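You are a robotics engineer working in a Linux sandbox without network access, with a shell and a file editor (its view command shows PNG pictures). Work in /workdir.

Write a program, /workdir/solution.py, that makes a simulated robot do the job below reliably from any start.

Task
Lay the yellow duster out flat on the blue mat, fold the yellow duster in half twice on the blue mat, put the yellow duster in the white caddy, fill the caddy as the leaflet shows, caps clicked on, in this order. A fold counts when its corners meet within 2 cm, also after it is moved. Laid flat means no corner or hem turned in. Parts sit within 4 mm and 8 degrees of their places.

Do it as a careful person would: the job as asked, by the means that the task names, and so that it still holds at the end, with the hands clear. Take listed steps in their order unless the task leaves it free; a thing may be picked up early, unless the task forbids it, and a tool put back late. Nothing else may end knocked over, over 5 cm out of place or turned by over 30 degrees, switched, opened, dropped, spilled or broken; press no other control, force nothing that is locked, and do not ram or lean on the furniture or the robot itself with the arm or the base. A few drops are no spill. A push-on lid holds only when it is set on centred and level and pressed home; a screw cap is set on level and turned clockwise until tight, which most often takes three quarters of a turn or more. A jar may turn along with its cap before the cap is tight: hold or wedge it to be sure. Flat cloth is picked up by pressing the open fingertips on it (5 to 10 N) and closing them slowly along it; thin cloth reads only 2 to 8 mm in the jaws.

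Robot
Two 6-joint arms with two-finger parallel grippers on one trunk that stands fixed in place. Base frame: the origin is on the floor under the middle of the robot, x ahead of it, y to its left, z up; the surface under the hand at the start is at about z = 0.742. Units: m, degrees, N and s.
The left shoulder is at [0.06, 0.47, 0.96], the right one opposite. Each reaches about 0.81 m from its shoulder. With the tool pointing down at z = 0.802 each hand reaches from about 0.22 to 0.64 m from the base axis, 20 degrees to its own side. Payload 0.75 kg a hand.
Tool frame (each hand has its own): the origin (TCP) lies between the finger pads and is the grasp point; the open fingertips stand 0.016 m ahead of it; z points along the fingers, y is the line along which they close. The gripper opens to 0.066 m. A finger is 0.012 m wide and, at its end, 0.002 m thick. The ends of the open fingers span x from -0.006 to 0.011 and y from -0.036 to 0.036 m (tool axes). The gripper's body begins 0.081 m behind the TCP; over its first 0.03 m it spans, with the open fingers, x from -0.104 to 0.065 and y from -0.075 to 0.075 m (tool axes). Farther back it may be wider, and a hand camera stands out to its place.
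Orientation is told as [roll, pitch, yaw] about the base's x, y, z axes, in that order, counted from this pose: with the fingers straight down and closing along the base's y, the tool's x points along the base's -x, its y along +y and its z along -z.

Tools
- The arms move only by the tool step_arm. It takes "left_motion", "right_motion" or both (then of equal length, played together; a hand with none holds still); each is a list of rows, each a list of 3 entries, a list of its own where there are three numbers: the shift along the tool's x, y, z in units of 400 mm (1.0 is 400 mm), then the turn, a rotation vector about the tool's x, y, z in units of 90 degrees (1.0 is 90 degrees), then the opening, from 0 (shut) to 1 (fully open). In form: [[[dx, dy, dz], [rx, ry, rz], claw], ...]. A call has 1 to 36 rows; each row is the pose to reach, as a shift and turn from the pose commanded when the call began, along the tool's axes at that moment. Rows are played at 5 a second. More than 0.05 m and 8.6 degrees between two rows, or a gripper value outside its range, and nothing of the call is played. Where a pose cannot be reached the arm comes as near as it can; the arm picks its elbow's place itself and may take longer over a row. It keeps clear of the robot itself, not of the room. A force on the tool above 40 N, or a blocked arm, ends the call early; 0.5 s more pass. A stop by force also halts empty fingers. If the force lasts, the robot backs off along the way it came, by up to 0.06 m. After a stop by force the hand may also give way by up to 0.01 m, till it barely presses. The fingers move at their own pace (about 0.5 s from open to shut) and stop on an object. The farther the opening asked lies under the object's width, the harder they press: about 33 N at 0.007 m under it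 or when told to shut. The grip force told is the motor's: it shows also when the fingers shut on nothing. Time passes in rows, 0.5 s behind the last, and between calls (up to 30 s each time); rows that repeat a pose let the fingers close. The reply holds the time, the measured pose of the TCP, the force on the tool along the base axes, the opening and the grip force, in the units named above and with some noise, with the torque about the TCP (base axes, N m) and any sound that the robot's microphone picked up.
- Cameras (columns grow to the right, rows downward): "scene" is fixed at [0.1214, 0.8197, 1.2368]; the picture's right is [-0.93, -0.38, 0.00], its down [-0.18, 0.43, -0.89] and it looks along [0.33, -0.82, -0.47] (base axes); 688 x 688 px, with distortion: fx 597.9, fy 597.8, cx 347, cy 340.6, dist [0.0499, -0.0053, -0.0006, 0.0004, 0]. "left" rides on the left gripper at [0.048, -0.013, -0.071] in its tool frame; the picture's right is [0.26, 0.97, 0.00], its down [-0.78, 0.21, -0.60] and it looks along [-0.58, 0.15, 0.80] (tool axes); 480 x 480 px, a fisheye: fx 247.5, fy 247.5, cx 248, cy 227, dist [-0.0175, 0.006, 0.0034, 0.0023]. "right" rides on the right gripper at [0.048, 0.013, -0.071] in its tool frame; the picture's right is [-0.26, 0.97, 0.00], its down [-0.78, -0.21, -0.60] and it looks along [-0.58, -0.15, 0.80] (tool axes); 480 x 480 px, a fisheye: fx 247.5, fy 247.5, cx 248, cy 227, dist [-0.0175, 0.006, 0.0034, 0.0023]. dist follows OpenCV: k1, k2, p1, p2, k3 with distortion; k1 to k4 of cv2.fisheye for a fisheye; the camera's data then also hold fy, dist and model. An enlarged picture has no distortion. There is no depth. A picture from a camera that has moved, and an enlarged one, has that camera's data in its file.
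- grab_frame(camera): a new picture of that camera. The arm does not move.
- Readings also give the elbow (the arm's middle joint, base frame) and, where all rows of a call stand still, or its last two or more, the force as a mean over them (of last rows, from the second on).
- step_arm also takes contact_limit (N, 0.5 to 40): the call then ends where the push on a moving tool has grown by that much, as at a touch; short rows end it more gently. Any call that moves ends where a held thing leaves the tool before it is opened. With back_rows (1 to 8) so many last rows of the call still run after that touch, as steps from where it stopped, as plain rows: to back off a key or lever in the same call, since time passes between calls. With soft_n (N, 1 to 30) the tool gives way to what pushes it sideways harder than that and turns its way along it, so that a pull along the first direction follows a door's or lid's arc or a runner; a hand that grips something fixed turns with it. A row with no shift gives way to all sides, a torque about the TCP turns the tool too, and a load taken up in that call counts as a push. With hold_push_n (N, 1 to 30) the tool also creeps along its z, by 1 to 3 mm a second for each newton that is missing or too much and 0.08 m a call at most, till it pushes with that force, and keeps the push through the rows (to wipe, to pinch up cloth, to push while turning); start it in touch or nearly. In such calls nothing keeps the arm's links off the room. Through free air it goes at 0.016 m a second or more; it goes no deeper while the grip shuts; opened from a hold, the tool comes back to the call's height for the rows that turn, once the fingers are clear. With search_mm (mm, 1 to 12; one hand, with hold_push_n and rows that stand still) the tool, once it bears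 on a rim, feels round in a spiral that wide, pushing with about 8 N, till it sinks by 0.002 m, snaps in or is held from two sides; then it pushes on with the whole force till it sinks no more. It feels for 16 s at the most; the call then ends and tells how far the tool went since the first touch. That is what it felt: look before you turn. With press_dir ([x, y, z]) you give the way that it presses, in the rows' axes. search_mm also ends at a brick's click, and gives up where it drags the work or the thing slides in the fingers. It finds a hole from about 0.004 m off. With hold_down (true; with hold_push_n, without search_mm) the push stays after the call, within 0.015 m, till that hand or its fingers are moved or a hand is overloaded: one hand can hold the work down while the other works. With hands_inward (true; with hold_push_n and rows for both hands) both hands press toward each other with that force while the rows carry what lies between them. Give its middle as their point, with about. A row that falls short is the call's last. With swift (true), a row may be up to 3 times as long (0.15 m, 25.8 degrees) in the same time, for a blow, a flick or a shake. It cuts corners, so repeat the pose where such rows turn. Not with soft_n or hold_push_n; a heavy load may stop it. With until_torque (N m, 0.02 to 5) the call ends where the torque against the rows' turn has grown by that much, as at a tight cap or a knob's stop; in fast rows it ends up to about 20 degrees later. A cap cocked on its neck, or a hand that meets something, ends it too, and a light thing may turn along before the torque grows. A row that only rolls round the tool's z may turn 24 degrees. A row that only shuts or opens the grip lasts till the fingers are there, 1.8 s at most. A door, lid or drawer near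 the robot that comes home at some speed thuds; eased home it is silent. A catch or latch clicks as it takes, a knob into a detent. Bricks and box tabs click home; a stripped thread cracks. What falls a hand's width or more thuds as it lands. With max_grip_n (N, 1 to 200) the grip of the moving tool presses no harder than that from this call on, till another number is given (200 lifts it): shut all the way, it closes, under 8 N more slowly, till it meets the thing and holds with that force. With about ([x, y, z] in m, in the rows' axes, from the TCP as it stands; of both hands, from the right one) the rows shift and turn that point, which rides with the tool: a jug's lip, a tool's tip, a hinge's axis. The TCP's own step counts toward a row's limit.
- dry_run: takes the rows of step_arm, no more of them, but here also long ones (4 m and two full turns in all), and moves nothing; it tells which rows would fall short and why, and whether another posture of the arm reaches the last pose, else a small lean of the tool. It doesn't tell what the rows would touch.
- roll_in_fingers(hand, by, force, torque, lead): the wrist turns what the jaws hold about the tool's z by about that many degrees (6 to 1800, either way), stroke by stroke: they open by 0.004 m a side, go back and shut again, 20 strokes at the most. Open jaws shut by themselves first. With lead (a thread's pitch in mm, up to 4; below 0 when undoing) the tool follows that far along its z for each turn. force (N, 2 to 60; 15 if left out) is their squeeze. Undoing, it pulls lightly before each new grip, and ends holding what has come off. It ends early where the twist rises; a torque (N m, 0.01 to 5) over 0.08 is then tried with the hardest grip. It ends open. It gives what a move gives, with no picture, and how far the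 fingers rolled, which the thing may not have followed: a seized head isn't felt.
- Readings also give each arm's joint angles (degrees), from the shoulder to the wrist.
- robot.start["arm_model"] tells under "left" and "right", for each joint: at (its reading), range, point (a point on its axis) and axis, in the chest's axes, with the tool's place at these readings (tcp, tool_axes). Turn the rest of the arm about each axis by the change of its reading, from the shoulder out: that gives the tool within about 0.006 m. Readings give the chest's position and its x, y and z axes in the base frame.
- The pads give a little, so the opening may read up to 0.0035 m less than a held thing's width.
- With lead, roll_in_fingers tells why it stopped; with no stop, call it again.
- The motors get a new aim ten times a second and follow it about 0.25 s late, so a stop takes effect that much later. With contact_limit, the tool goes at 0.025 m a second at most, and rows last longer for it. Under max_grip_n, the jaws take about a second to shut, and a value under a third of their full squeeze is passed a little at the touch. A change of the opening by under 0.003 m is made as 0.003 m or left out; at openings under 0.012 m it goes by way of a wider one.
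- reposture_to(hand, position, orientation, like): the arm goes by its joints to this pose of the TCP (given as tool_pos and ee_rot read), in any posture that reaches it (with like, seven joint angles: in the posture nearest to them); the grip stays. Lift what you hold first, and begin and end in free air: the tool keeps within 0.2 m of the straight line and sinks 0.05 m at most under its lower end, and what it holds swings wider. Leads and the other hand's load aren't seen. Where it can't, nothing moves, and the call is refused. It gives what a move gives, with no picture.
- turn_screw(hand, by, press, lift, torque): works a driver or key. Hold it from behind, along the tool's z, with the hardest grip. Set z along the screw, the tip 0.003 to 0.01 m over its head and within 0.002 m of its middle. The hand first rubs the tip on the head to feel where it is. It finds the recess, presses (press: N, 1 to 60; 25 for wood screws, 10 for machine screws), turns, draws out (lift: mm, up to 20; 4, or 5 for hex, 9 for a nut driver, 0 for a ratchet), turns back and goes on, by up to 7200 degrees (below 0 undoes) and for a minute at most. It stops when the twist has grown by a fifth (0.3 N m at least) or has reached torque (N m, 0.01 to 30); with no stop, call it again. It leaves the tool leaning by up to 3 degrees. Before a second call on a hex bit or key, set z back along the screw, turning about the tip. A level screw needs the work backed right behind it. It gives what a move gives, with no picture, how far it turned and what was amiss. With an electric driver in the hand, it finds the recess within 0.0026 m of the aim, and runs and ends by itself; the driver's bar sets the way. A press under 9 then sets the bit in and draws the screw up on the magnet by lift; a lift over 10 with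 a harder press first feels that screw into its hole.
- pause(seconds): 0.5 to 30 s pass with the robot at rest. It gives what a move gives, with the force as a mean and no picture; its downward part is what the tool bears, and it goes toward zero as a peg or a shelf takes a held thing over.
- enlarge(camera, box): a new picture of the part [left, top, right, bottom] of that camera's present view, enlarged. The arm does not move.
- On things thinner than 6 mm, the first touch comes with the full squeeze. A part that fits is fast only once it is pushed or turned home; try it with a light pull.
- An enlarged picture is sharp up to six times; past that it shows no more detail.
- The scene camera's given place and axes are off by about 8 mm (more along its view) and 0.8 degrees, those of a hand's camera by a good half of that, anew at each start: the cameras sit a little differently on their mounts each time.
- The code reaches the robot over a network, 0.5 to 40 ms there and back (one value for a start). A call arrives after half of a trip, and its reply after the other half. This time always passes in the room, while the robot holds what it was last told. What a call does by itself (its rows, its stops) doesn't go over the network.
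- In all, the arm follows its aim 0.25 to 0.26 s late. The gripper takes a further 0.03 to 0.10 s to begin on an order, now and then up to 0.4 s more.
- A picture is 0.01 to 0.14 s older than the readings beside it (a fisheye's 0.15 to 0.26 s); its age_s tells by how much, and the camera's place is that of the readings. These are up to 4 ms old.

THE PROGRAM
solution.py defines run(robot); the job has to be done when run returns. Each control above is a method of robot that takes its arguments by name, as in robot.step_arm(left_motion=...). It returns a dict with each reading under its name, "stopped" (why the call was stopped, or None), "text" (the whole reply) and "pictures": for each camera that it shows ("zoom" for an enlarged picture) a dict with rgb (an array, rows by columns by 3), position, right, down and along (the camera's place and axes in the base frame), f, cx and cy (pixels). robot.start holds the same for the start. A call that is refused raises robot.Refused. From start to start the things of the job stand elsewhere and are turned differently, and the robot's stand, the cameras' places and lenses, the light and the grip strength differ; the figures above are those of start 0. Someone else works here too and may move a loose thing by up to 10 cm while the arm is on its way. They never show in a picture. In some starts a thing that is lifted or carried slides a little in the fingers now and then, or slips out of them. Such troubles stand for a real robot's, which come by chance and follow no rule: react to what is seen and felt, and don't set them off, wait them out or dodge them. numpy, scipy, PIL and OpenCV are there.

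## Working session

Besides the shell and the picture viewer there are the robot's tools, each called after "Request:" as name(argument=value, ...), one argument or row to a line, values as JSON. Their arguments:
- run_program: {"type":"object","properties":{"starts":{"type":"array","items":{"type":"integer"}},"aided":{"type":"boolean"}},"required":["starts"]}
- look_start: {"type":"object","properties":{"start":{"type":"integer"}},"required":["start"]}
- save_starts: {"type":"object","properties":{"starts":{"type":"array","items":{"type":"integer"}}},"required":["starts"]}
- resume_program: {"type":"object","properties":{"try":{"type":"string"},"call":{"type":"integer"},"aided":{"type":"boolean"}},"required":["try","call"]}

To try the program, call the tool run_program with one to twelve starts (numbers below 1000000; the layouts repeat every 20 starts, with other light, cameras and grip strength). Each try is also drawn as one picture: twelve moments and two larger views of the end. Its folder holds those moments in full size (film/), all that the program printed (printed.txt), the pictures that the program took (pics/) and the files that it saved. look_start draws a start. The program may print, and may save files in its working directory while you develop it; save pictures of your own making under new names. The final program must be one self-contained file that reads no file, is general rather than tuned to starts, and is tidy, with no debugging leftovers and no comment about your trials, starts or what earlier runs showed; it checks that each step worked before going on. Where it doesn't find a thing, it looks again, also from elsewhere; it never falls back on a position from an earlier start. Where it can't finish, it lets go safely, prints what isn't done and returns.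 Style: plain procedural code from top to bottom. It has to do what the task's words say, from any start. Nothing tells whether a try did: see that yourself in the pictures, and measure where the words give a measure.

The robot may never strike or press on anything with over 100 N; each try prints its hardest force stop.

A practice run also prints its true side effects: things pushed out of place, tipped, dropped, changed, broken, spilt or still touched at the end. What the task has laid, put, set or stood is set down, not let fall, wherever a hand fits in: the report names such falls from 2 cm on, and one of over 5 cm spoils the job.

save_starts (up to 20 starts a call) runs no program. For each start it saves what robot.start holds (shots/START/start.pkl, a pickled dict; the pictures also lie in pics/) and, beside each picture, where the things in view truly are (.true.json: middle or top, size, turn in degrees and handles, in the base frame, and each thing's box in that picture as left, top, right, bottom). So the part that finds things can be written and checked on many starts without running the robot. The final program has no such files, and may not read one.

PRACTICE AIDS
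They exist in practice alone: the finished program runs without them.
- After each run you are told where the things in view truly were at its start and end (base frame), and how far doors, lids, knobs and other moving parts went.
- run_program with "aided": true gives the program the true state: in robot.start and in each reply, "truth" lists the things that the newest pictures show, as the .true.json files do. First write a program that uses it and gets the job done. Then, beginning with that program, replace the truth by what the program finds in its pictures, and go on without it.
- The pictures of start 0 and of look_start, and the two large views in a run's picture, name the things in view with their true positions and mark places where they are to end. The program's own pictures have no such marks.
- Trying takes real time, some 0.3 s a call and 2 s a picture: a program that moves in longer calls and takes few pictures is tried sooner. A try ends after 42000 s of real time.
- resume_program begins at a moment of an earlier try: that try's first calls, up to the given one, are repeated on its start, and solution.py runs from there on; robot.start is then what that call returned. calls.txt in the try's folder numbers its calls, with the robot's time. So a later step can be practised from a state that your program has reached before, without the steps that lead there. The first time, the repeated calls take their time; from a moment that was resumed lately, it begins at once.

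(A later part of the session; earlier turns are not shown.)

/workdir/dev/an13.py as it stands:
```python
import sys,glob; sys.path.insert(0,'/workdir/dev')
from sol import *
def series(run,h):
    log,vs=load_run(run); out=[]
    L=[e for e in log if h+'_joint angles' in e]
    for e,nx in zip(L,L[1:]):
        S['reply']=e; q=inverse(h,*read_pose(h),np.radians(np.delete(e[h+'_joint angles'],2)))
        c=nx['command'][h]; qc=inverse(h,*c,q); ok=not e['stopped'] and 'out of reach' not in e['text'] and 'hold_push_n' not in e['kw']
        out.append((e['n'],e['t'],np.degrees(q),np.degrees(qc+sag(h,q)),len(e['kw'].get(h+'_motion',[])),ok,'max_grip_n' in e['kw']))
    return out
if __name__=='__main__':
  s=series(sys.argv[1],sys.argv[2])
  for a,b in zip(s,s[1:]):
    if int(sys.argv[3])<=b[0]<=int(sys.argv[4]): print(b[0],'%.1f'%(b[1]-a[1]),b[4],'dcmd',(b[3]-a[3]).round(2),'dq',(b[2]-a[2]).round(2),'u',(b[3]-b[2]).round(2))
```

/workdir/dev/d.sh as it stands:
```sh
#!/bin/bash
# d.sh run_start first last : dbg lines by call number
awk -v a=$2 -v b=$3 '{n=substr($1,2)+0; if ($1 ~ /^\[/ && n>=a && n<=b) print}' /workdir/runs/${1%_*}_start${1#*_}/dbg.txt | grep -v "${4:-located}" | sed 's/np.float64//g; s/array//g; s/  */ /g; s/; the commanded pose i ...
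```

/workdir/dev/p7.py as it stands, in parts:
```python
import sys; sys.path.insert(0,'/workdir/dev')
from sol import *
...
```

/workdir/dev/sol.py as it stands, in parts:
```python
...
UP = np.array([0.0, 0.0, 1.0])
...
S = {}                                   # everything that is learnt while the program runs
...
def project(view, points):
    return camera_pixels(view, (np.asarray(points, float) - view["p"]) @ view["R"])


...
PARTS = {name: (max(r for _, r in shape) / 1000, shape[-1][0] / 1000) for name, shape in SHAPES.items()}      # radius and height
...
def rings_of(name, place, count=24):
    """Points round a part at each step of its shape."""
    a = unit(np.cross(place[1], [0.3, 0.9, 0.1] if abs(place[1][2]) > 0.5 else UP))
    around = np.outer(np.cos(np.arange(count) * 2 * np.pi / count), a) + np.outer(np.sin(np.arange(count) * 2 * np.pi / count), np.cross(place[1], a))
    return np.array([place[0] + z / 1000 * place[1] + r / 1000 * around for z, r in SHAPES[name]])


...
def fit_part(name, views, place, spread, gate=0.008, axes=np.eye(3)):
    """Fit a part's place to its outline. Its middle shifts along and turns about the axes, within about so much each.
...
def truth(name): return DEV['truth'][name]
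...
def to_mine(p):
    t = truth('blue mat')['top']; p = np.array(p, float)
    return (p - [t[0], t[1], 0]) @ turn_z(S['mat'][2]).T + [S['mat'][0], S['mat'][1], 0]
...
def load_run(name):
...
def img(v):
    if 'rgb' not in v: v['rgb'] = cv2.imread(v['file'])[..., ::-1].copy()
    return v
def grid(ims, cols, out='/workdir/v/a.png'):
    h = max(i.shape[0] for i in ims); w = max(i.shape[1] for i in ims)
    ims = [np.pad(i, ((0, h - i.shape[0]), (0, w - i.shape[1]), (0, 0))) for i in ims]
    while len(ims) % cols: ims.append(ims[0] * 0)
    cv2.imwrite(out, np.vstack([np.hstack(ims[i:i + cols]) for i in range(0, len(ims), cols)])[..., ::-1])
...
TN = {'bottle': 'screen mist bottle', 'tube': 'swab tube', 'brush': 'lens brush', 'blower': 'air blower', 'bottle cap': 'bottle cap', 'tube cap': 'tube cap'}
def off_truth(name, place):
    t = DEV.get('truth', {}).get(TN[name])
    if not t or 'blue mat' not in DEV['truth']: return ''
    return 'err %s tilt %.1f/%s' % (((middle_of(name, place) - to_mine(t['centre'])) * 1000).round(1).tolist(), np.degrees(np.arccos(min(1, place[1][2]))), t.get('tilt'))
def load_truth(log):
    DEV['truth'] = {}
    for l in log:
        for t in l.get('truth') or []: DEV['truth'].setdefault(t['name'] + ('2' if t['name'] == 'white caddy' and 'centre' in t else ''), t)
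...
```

Request:
run_program(
  starts=[2100,2201,2314,2406],
  aided=true,
)

```text
start 2100: the program ran to its end; ended at 351 s after 295 calls; force stops 0; side effects: none; picture: runs/032_start2100/film.png
truly, at the start (base frame, m): yellow duster middle [0.327, 0.369, 0.758], its own corners [[0.385, 0.414, 0.741], [0.435, 0.328, 0.741], [0.224, 0.361, 0.745], [0.305, 0.459, 0.746]], 26% lying open; blue mat top [0.466, 0.01, 0.742], turned -90.0 degrees; white caddy top [0.419, -0.325, 0.745], turned -90.0 degrees; screen mist bottle middle [0.575, 0.375, 0.79], turned 123.0 degrees; swab tube middle [0.727, 0.25, 0.781], turned -96.0 degrees; lens brush middle [0.638, 0.394, 0.783], turned -24.0 degrees; air blower middle [0.509, 0.355, 0.797], turned -179.0 degrees; bottle cap middle [0.666, 0.273, 0.755], turned -170.0 degrees; tube cap middle [0.523, 0.292, 0.747], turned -34.0 degrees; white caddy middle [0.456, -0.325, 0.755], turned -90.0 degrees
truly, at the end (base frame, m): yellow duster middle [0.327, 0.369, 0.758], its own corners [[0.385, 0.414, 0.741], [0.435, 0.328, 0.741], [0.224, 0.361, 0.745], [0.305, 0.459, 0.746]], 26% lying open; blue mat top [0.466, 0.01, 0.742], turned -90.0 degrees; white caddy top [0.42, -0.324, 0.745], turned -90.0 degrees; screen mist bottle middle [0.566, -0.247, 0.795], turned 56.0 degrees; swab tube middle [0.566, -0.296, 0.786], turned -127.0 degrees; lens brush middle [0.567, -0.341, 0.788], turned -93.0 degrees; air blower middle [0.566, -0.396, 0.802], turned 106.0 degrees; bottle cap middle [0.566, -0.247, 0.837], turned 132.0 degrees; tube cap middle [0.566, -0.296, 0.826], turned -75.0 degrees; green plug middle [0.312, -0.52, 0.745], turned -90.0 degrees; white caddy middle [0.457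, -0.324, 0.755], turned -90.0 degrees; orange plug middle [0.315, -0.565, 0.744], turned -90.0 degrees; green lead middle [0.446, -0.52, 0.742]; orange lead middle [0.446, -0.565, 0.742]; yellow plug middle [0.314, -0.61, 0.745], turned -90.0 degrees; yellow lead middle [0.446, -0.61, 0.742]

start 2201: the program ran to its end; ended at 459 s after 414 calls; force stops 0; side effects: none; picture: runs/032_start2201/film.png
truly, at the start (base frame, m): yellow duster middle [0.426, 0.451, 0.761], its own corners [[0.469, 0.486, 0.741], [0.521, 0.429, 0.743], [0.393, 0.472, 0.794], [0.363, 0.538, 0.742]], 19% lying open; blue mat top [0.566, 0.11, 0.742], turned -90.0 degrees; white caddy top [0.519, -0.225, 0.745], turned -90.0 degrees; screen mist bottle middle [0.572, 0.397, 0.79], turned 58.0 degrees; swab tube middle [0.649, 0.429, 0.781], turned -156.0 degrees; lens brush middle [0.647, 0.492, 0.783], turned -173.0 degrees; air blower middle [0.758, 0.528, 0.797], turned -164.0 degrees; bottle cap middle [0.671, 0.367, 0.755], turned 152.0 degrees; tube cap middle [0.742, 0.429, 0.747], turned -61.0 degrees; white caddy middle [0.556, -0.225, 0.755], turned -90.0 degrees
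truly, at the end (base frame, m): yellow duster middle [0.426, 0.451, 0.761], its own corners [[0.469, 0.486, 0.741], [0.521, 0.429, 0.743], [0.393, 0.472, 0.794], [0.363, 0.538, 0.742]], 19% lying open; blue mat top [0.566, 0.11, 0.742], turned -90.0 degrees; white caddy top [0.544, -0.228, 0.745], turned -85.0 degrees; screen mist bottle middle [0.685, -0.138, 0.795], turned -11.0 degrees; swab tube middle [0.689, -0.186, 0.786], turned 126.0 degrees; lens brush middle [0.693, -0.232, 0.788], turned 106.0 degrees; air blower middle [0.666, -0.304, 0.805], turned 110.0 degrees; bottle cap middle [0.671, 0.367, 0.755], turned 152.0 degrees; tube cap middle [0.742, 0.429, 0.747], turned -61.0 degrees; green plug middle [0.68, -0.42, 0.745], turned -90.0 degrees; orange plug middle [0.677, -0.465, 0.744], turned -90.0 degrees; green lead middle [0.546, -0.421, 0.742]; orange lead middle [0.546, -0.465, 0.742]; yellow plug middle [0.678, -0.51, 0.745], turned -90.0 degrees; yellow lead middle [0.546, -0.51, 0.742]; white caddy middle [0.581, -0.225, 0.755], turned -85.0 degrees
<run_path>.GiveUp: the blower is not in its place

start 2314: the program ran to its end; ended at 204 s after 164 calls; force stops 0; side effects: none; picture: runs/032_start2314/film.png
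truly, at the start (base frame, m): yellow duster middle [0.344, 0.231, 0.762], its own corners [[0.392, 0.272, 0.741], [0.441, 0.188, 0.741], [0.317, 0.243, 0.795], [0.328, 0.332, 0.741]], 21% lying open; blue mat top [0.466, -0.09, 0.742], turned -90.0 degrees; white caddy top [0.419, -0.425, 0.745], turned -90.0 degrees; screen mist bottle middle [0.552, 0.344, 0.79], turned -71.0 degrees; swab tube middle [0.777, 0.228, 0.781], turned 135.0 degrees; lens brush middle [0.6, 0.192, 0.783], turned -119.0 degrees; air blower middle [0.486, 0.246, 0.797], turned -171.0 degrees; bottle cap middle [0.696, 0.239, 0.755], turned -151.0 degrees; tube cap middle [0.609, 0.275, 0.747], turned -159.0 degrees
truly, at the end (base frame, m): yellow duster middle [0.344, 0.231, 0.762], its own corners [[0.392, 0.272, 0.741], [0.441, 0.188, 0.741], [0.317, 0.243, 0.795], [0.328, 0.332, 0.741]], 21% lying open; blue mat top [0.466, -0.09, 0.742], turned -90.0 degrees; white caddy top [0.42, -0.425, 0.745], turned -90.0 degrees; screen mist bottle middle [0.568, -0.348, 0.795], turned -157.0 degrees; swab tube middle [0.777, 0.228, 0.781], turned 135.0 degrees; lens brush middle [0.363, -0.048, 0.785], turned -158.0 degrees; air blower middle [0.433, -0.118, 0.799], turned 179.0 degrees; bottle cap middle [0.47, -0.018, 0.757], turned -163.0 degrees; tube cap middle [0.362, 0.054, 0.749], turned 168.0 degrees; white caddy middle [0.457, -0.425, 0.755], turned -90.0 degrees; cleaning kit leaflet middle [0.818, -0.075, 0.873], turned -89.0 degrees; green plug middle [0.312, -0.62, 0.745], turned -90.0 degrees; green lead middle [0.446, -0.621, 0.742]; orange plug middle [0.314, -0.665, 0.744], turned -90.0 degrees; orange lead middle [0.446, -0.665, 0.742]; yellow plug middle [0.314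, -0.71, 0.745], turned -90.0 degrees
<run_path>.GiveUp: the tube is not in its place

start 2406: the program ran to its end; ended at 292 s after 228 calls; force stops 0; side effects: none; picture: runs/032_start2406/film.png
truly, at the start (base frame, m): yellow duster middle [0.377, 0.298, 0.763], its own corners [[0.417, 0.361, 0.741], [0.469, 0.269, 0.741], [0.351, 0.322, 0.791], [0.288, 0.343, 0.741]], 20% lying open; blue mat top [0.516, -0.04, 0.742], turned -90.0 degrees; white caddy top [0.469, -0.375, 0.745], turned -90.0 degrees; screen mist bottle middle [0.701, 0.258, 0.79], turned -175.0 degrees; swab tube middle [0.556, 0.229, 0.781], turned -33.0 degrees; lens brush middle [0.522, 0.295, 0.783], turned -158.0 degrees; air blower middle [0.624, 0.235, 0.797], turned -145.0 degrees; bottle cap middle [0.701, 0.357, 0.755], turned 58.0 degrees; tube cap middle [0.592, 0.299, 0.747], turned -160.0 degrees; white caddy middle [0.506, -0.375, 0.755], turned -90.0 degrees
truly, at the end (base frame, m): yellow duster middle [0.377, 0.298, 0.763], its own corners [[0.417, 0.361, 0.741], [0.469, 0.269, 0.741], [0.351, 0.322, 0.791], [0.288, 0.343, 0.741]], 20% lying open; blue mat top [0.516, -0.04, 0.742], turned -90.0 degrees; white caddy top [0.463, -0.377, 0.745], turned -91.0 degrees; screen mist bottle middle [0.612, -0.302, 0.795], turned 124.0 degrees; swab tube middle [0.611, -0.35, 0.786], turned -63.0 degrees; lens brush middle [0.576, -0.412, 0.777], turned -58.0 degrees; air blower middle [0.624, 0.235, 0.797], turned -145.0 degrees; bottle cap middle [0.701, 0.357, 0.755], turned 58.0 degrees; tube cap middle [0.592, 0.299, 0.747], turned -160.0 degrees; green plug middle [0.362, -0.57, 0.745], turned -90.0 degrees; white caddy middle [0.5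, -0.378, 0.755], turned -91.0 degrees; orange plug middle [0.365, -0.615, 0.744], turned -90.0 degrees; green lead middle [0.496, -0.57, 0.742]; yellow plug middle [0.364, -0.66, 0.745], turned -90.0 degrees; orange lead middle [0.496, -0.615, 0.742]; yellow lead middle [0.496, -0.66, 0.742]
<run_path>.GiveUp: the brush is not in its place
```

```bash
cd /workdir && dev/d.sh 032_2100 190 300 "located\|well\|refit\|plan\|carry" 230 | tail -32; python3 - <<'E'
import pickle
log,_=pickle.load(open('/workdir/runs/032_start2100/log.pkl','rb'))
e=[e for e in log if e.get('heard')]; print([(x['n'],x['heard']) for x in e]); print(e[0]['text'][-300:] if e else '')
E
dev/d.sh 032_2406 120 175 "located\|plan\|carry" | tail -26
```

```text
[219 264s] gripped bottle cap [47.504 25. 0.009] 0.0258 13.5 [0.5 1.2 1.4]
[223 272s] held bottle cap [0.1, 1.1, -1.0] [0.4, -1.0, -0.2] 0.0258
[223 272s] line [-0.7, -0.7, 12.7] truly ([-1.0, -1.0, 44.5], 1)
[228 275s] held bottle cap [0.2, 0.2, -0.1] [-1.1, -0.9, 0.5] 0.0258
[228 275s] line [-0.3, 0.7, -2.2] truly ([1.0, 0.0, 29.5], 2)
[229 278s] pushed 0.0 [1.6 0.2 1.7] [0.7, -1.2, 1.1] 0.0258 ([-1.0, 0.0, 2.5], 2) []
[230 279s] pushed -0.003 [ 0.8 -0.3 -0.9] [-2.6, -1.1, 5.1] 0.0258 ([0.0, 0.0, 2.5], 2) []
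[231 280s] pushed -0.006 [-0.3 -1.2 -3.9] [-0.5, -1.0, 6.7] 0.0258 ([0.0, 1.0, 1.5], 3) []
[232 282s] pushed -0.009 [-1.2 -1.9 -6.5] [-1.5, -1.0, 8.4] 0.0258 ([1.0, 1.0, 1.5], 2) []
[233 283s] pushed -0.012 [-2.3 -2.3 -9.4] [-4.5, -2.4, 12.0] 0.0258 ([2.0, 1.0, 1.5], 2) []
[234 284s] pushed -0.016 [ -3.2 -3. -12.2] [-6.2, -1.9, 12.8] 0.0258 ([1.0, 2.0, 1.5], 3) []
[240 289s] capped False ([0.0, 0.0, 2.5], 0)
[247 298s] gripped tube cap [-21.433 25. 0.009] 0.0258 13.5 [0. 0.4 2.1]
[249 301s] held tube cap [-0.1, -0.1, 0.2] [-0.2, 0.1, 0.1] 0.0258
[252 304s] stood [-0.6 2. -1.7]
[262 317s] gripped tube cap [59.27 25. 0.009] 0.0262 13.7 [ 0.7 -1.2 0.3]
[266 326s] held tube cap [0.1, 0.7, 0.2] [2.2, 0.2, -1.0] 0.0262
[266 326s] line [1.6, -0.1, 7.6] truly ([1.0, -1.0, 22.4], 0)
[272 330s] held tube cap [-0.4, -0.1, 0.6] [1.1, 0.8, -0.4] 0.0262
[272 330s] line [-0.4, 0.3, -5.0] truly ([-2.0, 0.0, 10.4], 3)
[276 332s] held tube cap [-0.3, -0.1, 0.4] [-2.1, 0.9, 0.9] 0.0262
[276 332s] line [-1.1, -0.7, -1.3] truly ([-1.0, -1.0, 14.4], 4)
[281 335s] held tube cap [-0.5, -0.1, 0.5] [9.0, 0.3, -3.1] 0.0262
[281 335s] line [-0.2, 1.7, -1.2] truly ([-1.0, 0.0, 16.4], 2)
[282 337s] pushed 0.0 [ 0.9 -0.4 0.3] [-7.5, -1.8, 0.4] 0.0262 ([0.0, 1.0, 5.4], 11) []
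[283 338s] pushed -0.003 [-1.4 -1.3 -0.5] [1.9, -0.2, 1.6] 0.0262 ([1.0, 1.0, 3.4], 11) []
[284 339s] pushed -0.006 [-1.6 -1.5 -2.3] [2.4, 0.4, 5.6] 0.0262 ([2.0, 1.0, 2.4], 8) []
[285 340s] pushed -0.009 [-2.3 -1.9 -4.8] [1.8, 0.3, 6.7] 0.0262 ([2.0, 2.0, 1.4], 7) []
[286 341s] pushed -0.012 [-2.7 -2.3 -7.3] [2.1, 0.2, 8.0] 0.0262 ([2.0, 2.0, 1.4], 4) []
[287 342s] pushed -0.016 [ -3.4 -2.5 -10.1] [-0.1, 0.3, 9.6] 0.0262 ([3.0, 1.0, 1.4], 4) []
[293 347s] capped False ([0.0, 0.0, 1.4], 0)
[295 351s] wall 1107
[]

[140 176s] well brush left 8.5 10.1 [-2.0, -3.8, -1.0]
[140 176s] refit brush 2 0.99 err [0.4, 0.3, 0.1] tilt 0.3/0
[140 176s] held brush [0.0, 0.1, -0.2] [0.4, 0.0, -0.2] 0.0167
[140 176s] line [-0.3, -0.4, 0.1] truly ([0.0, -2.0, 27.0], 0)
[141 178s] entered [1.3 1.4 2.7] [-6.6, -0.5, 0.7] ([-1.0, -3.0, 11.0], 1)
[143 178s] well brush right 5.9 5.6 [-1.7, -4.0, -0.8]
[143 178s] well brush left 8.1 8.9 [-2.8, -2.7, -0.5]
[143 178s] refit brush 2 0.75 err [0.6, 0.3, 9.2] tilt 2.1/1
[148 182s] well brush right 11.8 14.5 [-1.5, -4.0, -0.2]
[148 182s] well brush left 10.1 12.0 [-3.3, -0.9, 0.3]
[148 182s] refit brush 2 0.99 err [1.0, 0.4, -0.5] tilt 1.8/2
[148 182s] held brush [-0.8, 0.0, 1.0] [1.8, 0.1, -0.8] 0.0167
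[148 182s] line [1.6, 3.6, 8.8] truly ([1.0, 1.0, 38.0], 2)
[153 185s] well brush right 11.0 11.8 [-1.5, -4.0, 0.3]
[153 185s] well brush left 9.2 11.0 [-2.3, -3.7, -1.0]
[153 185s] refit brush 2 0.99 err [1.1, 0.6, -0.3] tilt 0.2/0
[153 185s] held brush [-0.2, -0.1, 0.3] [0.3, 0.1, -0.1] 0.0167
[153 185s] line [-0.5, -0.1, -2.4] truly ([0.0, -2.0, 27.0], 0)
[155 188s] entered [-1.5 -0.5 -1.4] [0.5, 0.0, 7.8] ([-4.0, -5.0, 23.0], 12)
[157 188s] well brush right 3.4 5.8 [-5.0, -5.0, -1.8]
[157 188s] well brush left 9.4 10.2 [-2.3, -3.7, -1.0]
[157 188s] refit brush 2 0.99 err [4.1, 2.4, -6.7] tilt 5.0/15
[157 188s] held brush [0.8, 0.1, 0.3] [4.2, 1.0, -1.5] 0.0165
[158 188s] STOP stopped in row 1 (right hand): the held thing left the tool
[158 189s] bottomed [0. 0. 0.] ([-20.0, -14.0, 11.0], 39)
[161 192s] refit brush 1 0.98 err [12.0, 8.3, 9.2] tilt 0.0/95
```

```bash
cd /workdir && python3 dev/an13.py 029_start2001 right 3 9 | cut -c1-170;  python3 dev/an13.py 029_start2004 right 37 44 | cut -c1-170; dev/d.sh 032_2201 150 400 "located\|plan\|carry\|well" | grep -n "blower\|line\|entered\|STOP\|BACK\|caddy\|bottomed" | sed -n 1,44p | cut -c1-130
```

```text
3 0.9 1 dcmd [ 0.08  1.27  0.1   0.43 -1.46 -0.35] dq [ 0.01  1.39  0.08  0.52 -1.48 -0.04] u [-0.08  1.11 -0.19  0.13  0.07 -0.54]
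4 0.7 1 dcmd [ 0.04 -2.03  0.1  -0.35  0.18 -0.2 ] dq [-0.01 -0.36  0.13 -0.12  0.24 -0.5 ] u [-0.03 -0.56 -0.22 -0.1   0.01 -0.24]
5 0.8 1 dcmd [ 0.01  2.03  0.11  0.28 -0.71  0.83] dq [-0.02  0.05  0.23  0.31 -0.68 -0.04] u [ 0.01  1.42 -0.34 -0.13 -0.02  0.63]
6 0.7 1 dcmd [-0.    0.83  0.16 -0.19 -0.55  0.24] dq [-0.01  0.89  0.37 -0.12 -0.56  0.35] u [ 0.01  1.36 -0.55 -0.2  -0.    0.51]
7 0.7 1 dcmd [-0.01  0.2   0.27  0.07 -0.73 -0.99] dq [ 0.    0.17  0.18 -0.24 -1.05 -0.21] u [ 0.    1.38 -0.46  0.11  0.32 -0.27]
8 0.8 1 dcmd [-0.    0.37  0.23  0.21 -0.52  0.67] dq [-0.    0.42  0.25  0.13 -0.68  0.19] u [ 0.    1.33 -0.49  0.19  0.48  0.21]
9 0.7 1 dcmd [-0.    0.27  0.24  0.07 -0.22 -0.67] dq [ 0.02  0.47 -0.04 -0.   -0.03  0.03] u [-0.02  1.12 -0.2   0.26  0.29 -0.48]
37 0.8 1 dcmd [ 0.1   0.94  0.12  0.53 -1.51 -0.74] dq [ 0.03  1.03 -0.1   0.61 -1.18 -0.41] u [-0.13  0.8  -0.02  0.01  0.18 -0.16]
38 0.8 1 dcmd [ 0.06 -1.6   0.01 -0.32  0.43  0.73] dq [-0.    0.07  0.06  0.09  0.49 -0.16] u [-0.06 -0.86 -0.07 -0.4   0.12  0.73]
39 0.7 1 dcmd [ 0.03  2.05  0.03 -0.26 -0.67  0.37] dq [-0.05  0.28  0.25 -0.8  -1.1   0.95] u [ 0.02  0.91 -0.29  0.13  0.55  0.14]
40 0.7 1 dcmd [-0.01  0.32  0.14  0.71  0.12 -1.23] dq [ 0.03  0.23  0.11  1.    0.15 -1.42] u [-0.02  1.   -0.25 -0.16  0.52  0.33]
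41 0.8 1 dcmd [ 0.01  0.48  0.12 -0.36 -1.13  0.72] dq [-0.01  0.86 -0.01  0.17 -0.24 -0.06] u [ 0.    0.62 -0.13 -0.69 -0.36  1.11]
42 0.7 1 dcmd [-0.    0.34  0.06 -0.48 -0.51  0.72] dq [ 0.02  0.31 -0.11 -1.01 -0.89  1.28] u [-0.02  0.66  0.05 -0.16  0.02  0.56]
43 0.8 1 dcmd [ 0.01  0.48 -0.03  0.77  0.33 -1.41] dq [-0.04  0.31  0.12  0.18  0.19 -0.37] u [ 0.04  0.83 -0.1   0.42  0.16 -0.48]
44 1.7 6 dcmd [ -1.8   10.26 -24.48   4.96  12.22 -13.25] dq [ -1.54  10.4  -24.95   5.24  12.69 -13.4 ] u [-0.22  0.68  0.38  0.14 -0.3  -0.33]
3:[152 155s] BACK
12:[174 196s] line [4.4, 3.6, 6.8] truly ([5.0, 2.0, 35.0], 1)
15:[180 199s] line [-2.2, 0.5, -4.2] truly ([0.0, -1.0, 26.0], 1)
18:[186 203s] line [-0.1, 0.6, -1.9] truly ([1.0, -1.0, 27.0], 1)
19:[187 205s] entered [3.2 1.4 6.9] [-2.9, -0.3, 2.6] ([-2.0, -3.0, 9.0], 3)
23:[194 209s] line [6.5, 5.7, 7.4] truly ([5.0, 1.0, 36.0], 4)
26:[200 213s] line [0.6, -0.0, -3.4] truly ([1.0, -2.0, 26.0], 1)
29:[205 216s] line [-0.5, -0.1, -2.0] truly ([1.0, -2.0, 27.0], 0)
30:[206 218s] entered [-1.8 -0.2 -1.2] [-5.3, -2.3, 2.8] ([1.0, -2.0, 17.0], 1)
33:[210 220s] bottomed [-1.8 -1.5 -3.2] ([1.0, -1.0, 0.0], 1)
46:[234 261s] line [1.1, 1.7, 7.8] truly ([1.0, 0.0, 36.0], 1)
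49:[240 265s] line [-0.7, 0.3, -5.5] truly ([-1.0, -1.0, 25.0], 0)
52:[244 266s] line [-0.5, -1.1, 0.6] truly ([-1.0, -1.0, 29.0], 1)
55:[248 268s] line [-0.4, 0.9, 0.0] truly ([0.0, -1.0, 28.0], 1)
56:[249 270s] entered [0.6 0.4 2. ] [1.1, 0.1, 2.5] ([-1.0, -2.0, 13.0], 0)
59:[253 273s] bottomed [-1.3 -0.3 -3. ] ([1.0, -1.0, 0.0], 1)
62:[258 281s] refit blower 1 0.99 err [-3.9, -0.6, 0.2] tilt 0.0/0
63:[260 284s] gripped blower [ 4.605 40. 0.002] 0.0379 14.7 [-1.2 -0.8 1. ]
64:[262 290s] refit blower 1 0.96 err [0.5, 0.4, -3.1] tilt 2.6/1
65:[262 290s] held blower [-2.4, 0.1, 7.3] [2.1, -0.0, -1.6] 0.0372
67:[267 296s] refit blower 1 0.99 err [-0.3, 1.1, 0.6] tilt 0.0/0
68:[269 300s] refit blower 1 0.99 err [-0.9, -1.0, 0.5] tilt 0.0/0
69:[273 305s] gripped blower [51.67 45. 0.002] 0.0374 12.8 [-0.5 1.5 2.4]
70:[277 314s] refit blower 1 0.91 err [-3.2, -0.5, -1.6] tilt 5.6/1
71:[277 314s] held blower [9.4, 1.0, -4.6] [-3.5, -0.3, 3.8] 0.0365
72:[277 314s] line [-8.8, -2.6, 2.9] truly ([1.0, 1.0, 34.5], 1)
73:[280 315s] refit blower 1 0.87 err [-5.7, -2.3, -1.7] tilt 3.6/4
74:[280 315s] held blower [4.5, 1.0, -4.7] [-1.9, -0.5, 2.4] 0.0365
75:[283 315s] caddy [-0.0023 0.0051 -0.6442 0. ] 2.3
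76:[287 319s] refit blower 1 0.84 err [-7.3, -3.1, -3.1] tilt 2.3/7
77:[287 319s] held blower [2.5, 1.0, -2.7] [-1.0, -0.5, 1.4] 0.0365
78:[287 319s] line [-10.5, 2.0, 4.9] truly ([1.0, 6.0, 38.5], 7)
79:[291 321s] refit blower 1 0.85 err [-6.9, -1.8, -3.5] tilt 1.0/10
80:[291 321s] held blower [-0.8, 1.9, 1.2] [0.4, -1.1, -0.5] 0.0365
81:[291 321s] line [-0.3, 0.8, -2.2] truly ([9.0, 4.0, 31.5], 10)
82:[293 324s] entered [-2.5 0.2 -3.8] [0.0, -0.1, 7.7] ([10.0, 4.0, 24.5], 9)
83:[295 324s] refit blower 2 0.97 err [2.7, 2.3, 0.3] tilt 8.7/9
84:[295 324s] held blower [-14.0, -2.0, 12.4] [5.1, 0.9, -6.2] 0.0362
85:[300 329s] refit blower 1 0.85 err [-6.3, -1.4, -2.1] tilt 2.1/9
86:[300 329s] held blower [2.9, -0.9, 1.1] [-0.8, 0.3, 1.2] 0.0362
87:[300 329s] line [-8.6, 0.6, 2.8] truly ([1.0, 5.0, 34.5], 9)
88:[304 331s] refit blower 1 0.81 err [-8.7, -2.1, -3.7] tilt 0.8/10
89:[304 331s] held blower [2.9, 1.3, -2.0] [-0.3, -0.5, 0.4] 0.0362
90:[304 331s] line [-4.3, -1.0, -1.9] truly ([8.0, 3.0, 30.5], 10)
```

```bash
cd /workdir && cat > dev/p8.py <<'E'
import sys; sys.path.insert(0,'/workdir/dev')
from sol import *
# p8.py size cols run:n:part  overlay of the model at the true place (shifted by the best fit)
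ims=[]; size=int(sys.argv[1])
for a in sys.argv[3:]:
    run,n,name=a.split(':'); name=name.replace('_',' '); log,vs=load_run('*'.join(run.split('_'))); v=img(min(vs,key=lambda v:abs(v['n']-int(n))))
    load_truth([l for l in log if l['n']<=v['n']][::-1]); c=to_mine(truth(TN[name])['centre']); place=(c-UP*PARTS[name][1]/2,UP); S['parts']={}
    place,sh=fit_part(name,[v],place,(.002,.002,.002,2,2,0),.004)
    k=size/v['rgb'].shape[0]; im=cv2.resize(v['rgb'],(size,size),interpolation=cv2.INTER_CUBIC)
    for ring in rings_of(name,place,40):
        for p in project(v,ring): cv2.circle(im,(int((p[0]+.5)*k),int((p[1]+.5)*k)),0,(0,255,0),-1)
    cv2.putText(im,'%s n%d %.2f'%(run,v['n'],sh),(3,12),0,.42,(255,0,255),1); ims.append(im); print(off_truth(name,place))
grid(ims,int(sys.argv[2]))
E
python3 dev/p8.py 480 3 032_2201:276:blower 032_2201:277:blower 032_2100:187:blower 032_2406:142:brush 032_2406:143:brush 032_2100:281:tube_cap; dev/d.sh 032_2201 277 280 x | grep well;  dev/d.sh 032_2100 180 200 "located\|plan\|carry" | grep "blower\|line" | head -12
```

```text
err [0.6, 0.9, -0.8] tilt 0.9/1
err [-1.0, 1.0, -1.5] tilt 0.7/1
err [-0.6, 1.0, -1.1] tilt 0.5/2
err [-0.6, 0.1, 0.5] tilt 0.5/1
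err [0.9, 0.6, 0.0] tilt 1.0/1
err [-0.1, -0.2, -1.3] tilt 1.2/2
[277 314s] well blower right 5.4 8.3 [-0.5, -2.6, 1.8]
[277 314s] well blower left 1.7 2.6 [-3.7, -1.7, -0.5]
[280 315s] well blower right 1.9 0.7 [4.4, 0.7, -0.3]
[280 315s] well blower left 1.0 2.1 [-3.4, -2.6, -1.3]
[183 223s] well blower right 3.5 6.0 [4.0, 1.5, 0.8]
[183 223s] well blower left 5.1 5.6 [2.6, 0.1, -0.7]
[183 223s] refit blower 2 0.97 err [0.4, 3.4, 0.6] tilt 1.3/0
[183 223s] held blower [0.2, 2.8, 1.4] [-0.4, -1.0, 0.2] 0.0376
[183 223s] line [-5.8, -1.0, 7.4] truly ([-5.0, -4.0, 36.5], 0)
[186 225s] well blower right 2.6 3.3 [4.6, 2.4, -0.7]
[186 225s] well blower left 4.9 6.3 [2.8, -0.4, -1.2]
[186 225s] refit blower 2 0.98 err [1.8, 3.0, -1.0] tilt 0.6/2
[186 225s] held blower [-0.7, -0.8, 1.6] [0.0, 0.3, -0.0] 0.0376
[186 225s] line [1.5, -1.2, 0.2] truly ([0.0, -2.0, 29.5], 2)
[191 228s] well blower right 2.8 4.2 [4.6, 3.4, -0.7]
[191 228s] well blower left 4.2 4.9 [2.8, -0.4, -1.2]
```

View /workdir/v/a.png

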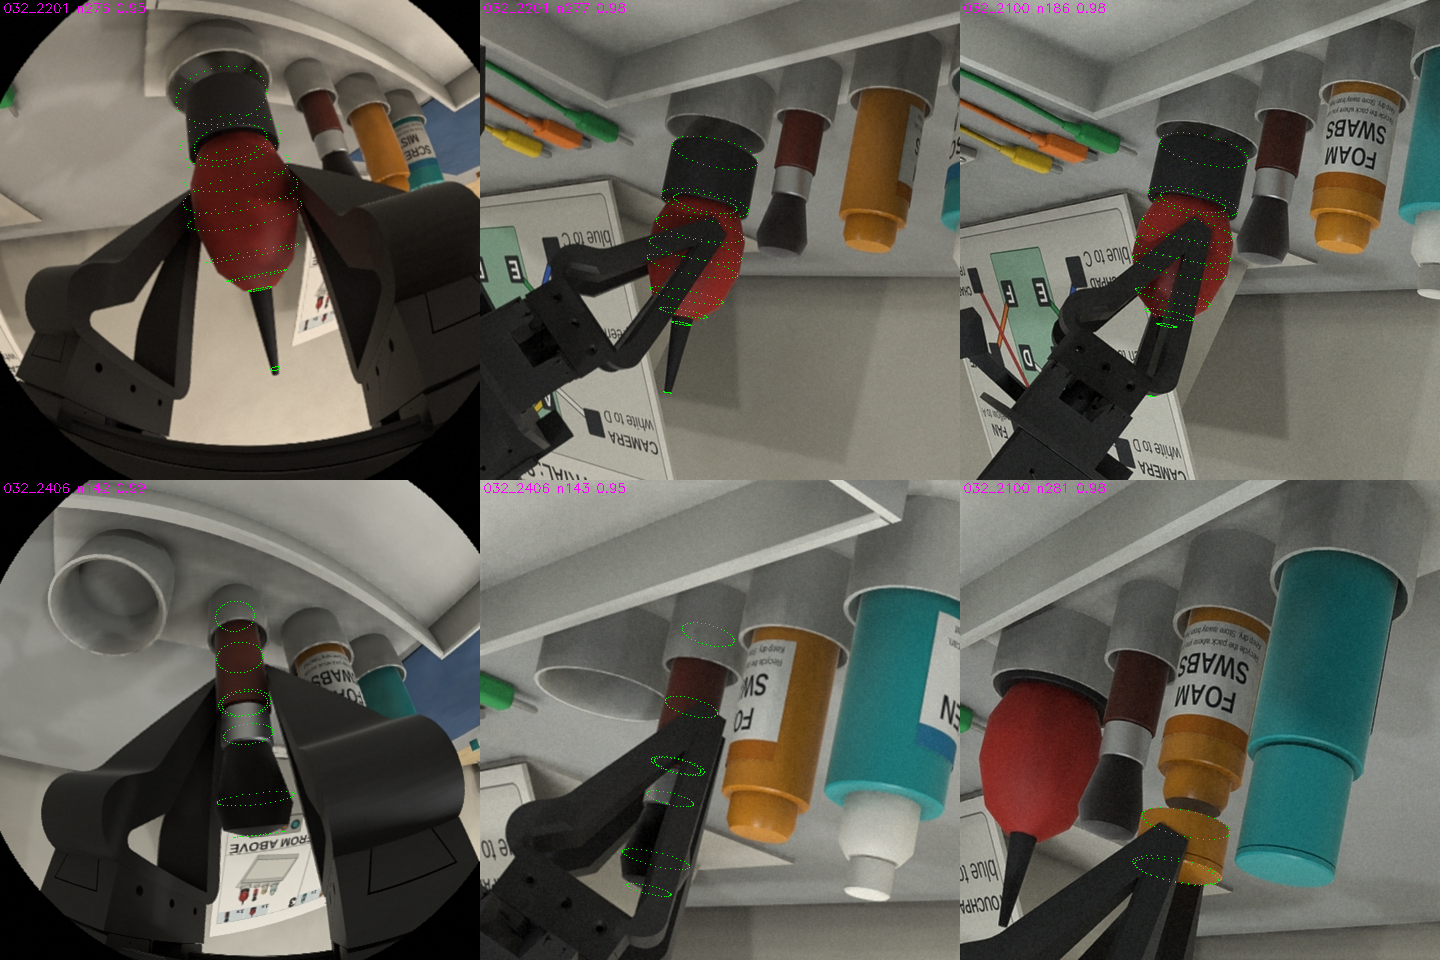

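```bash
cd /workdir && ls && wc -l src/*.py dev/*.py && cat build.py
```

```text
build.py
dev
mont.py
pics
runs
shots
snaps.py
solution.py
src
start0
v
    30 src/a_head.py
   146 src/b_kin.py
   199 src/c_motion.py
   133 src/d_camera.py
   149 src/e_calib.py
   101 src/f_clear.py
   126 src/g_clothsee.py
   231 src/h_clothdo.py
    41 src/i_unfold.py
   103 src/j_fold.py
   257 src/k_partsee.py
   424 src/l_partdo.py
    18 dev/an1.py
     7 dev/an10.py
    20 dev/an11.py
     8 dev/an12.py
    14 dev/an13.py
    26 dev/an14.py
    16 dev/an15.py
    10 dev/an16.py
     6 dev/an17.py
    34 dev/an2.py
    22 dev/an3.py
    19 dev/an4.py
    71 dev/an5.py
    71 dev/an6.py
    11 dev/an7.py
    17 dev/an8.py
    16 dev/an9.py
    60 dev/cam0.py
   117 dev/devtools.py
    40 dev/e10.py
    36 dev/e2.py
    29 dev/e3.py
    21 dev/e4.py
    50 dev/e5.py
    52 dev/e6.py
    13 dev/e7.py
    25 dev/e8.py
    10 dev/e9.py
     6 dev/ed.py
    42 dev/kin0.py
    75 dev/lib0.py
    11 dev/m1.py
     6 dev/m2.py
     9 dev/m3.py
    18 dev/m4.py
    19 dev/m5.py
    33 dev/m6.py
    37 dev/mock.py
    10 dev/p1.py
    17 dev/p2.py
     8 dev/p3.py
    18 dev/p4.py
    39 dev/p5.py
     8 dev/p6.py
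    12 dev/p7.py
    13 dev/p8.py
     9 dev/pm.py
  2057 dev/sol.py
    11 dev/t1.py
    24 dev/t2.py
    13 dev/t3.py
    26 dev/t4.py
    33 dev/t5.py
    15 dev/t6.py
    15 dev/t7.py
    10 dev/t8.py
     8 dev/t9.py
  5381 total
import sys, glob
# build.py [experiment.py]: concatenates src/*.py (+ devtools + experiment) into solution.py
code=''.join(open(f).read() for f in sorted(glob.glob('/workdir/src/*.py')))
lib=code+open('/workdir/dev/devtools.py').read()
open('/workdir/dev/sol.py','w').write(lib)
if len(sys.argv)>1: code=lib+'\n'+open(sys.argv[1]).read()+'\ndef run(robot):\n    dev_run(robot, body)\n'
else:
    import re
    code=re.sub(r'(?m)^.*#DBG\n','',code).rstrip()+'\n'
compile(code,'solution.py','exec')
open('/workdir/solution.py','w').write(code)
```

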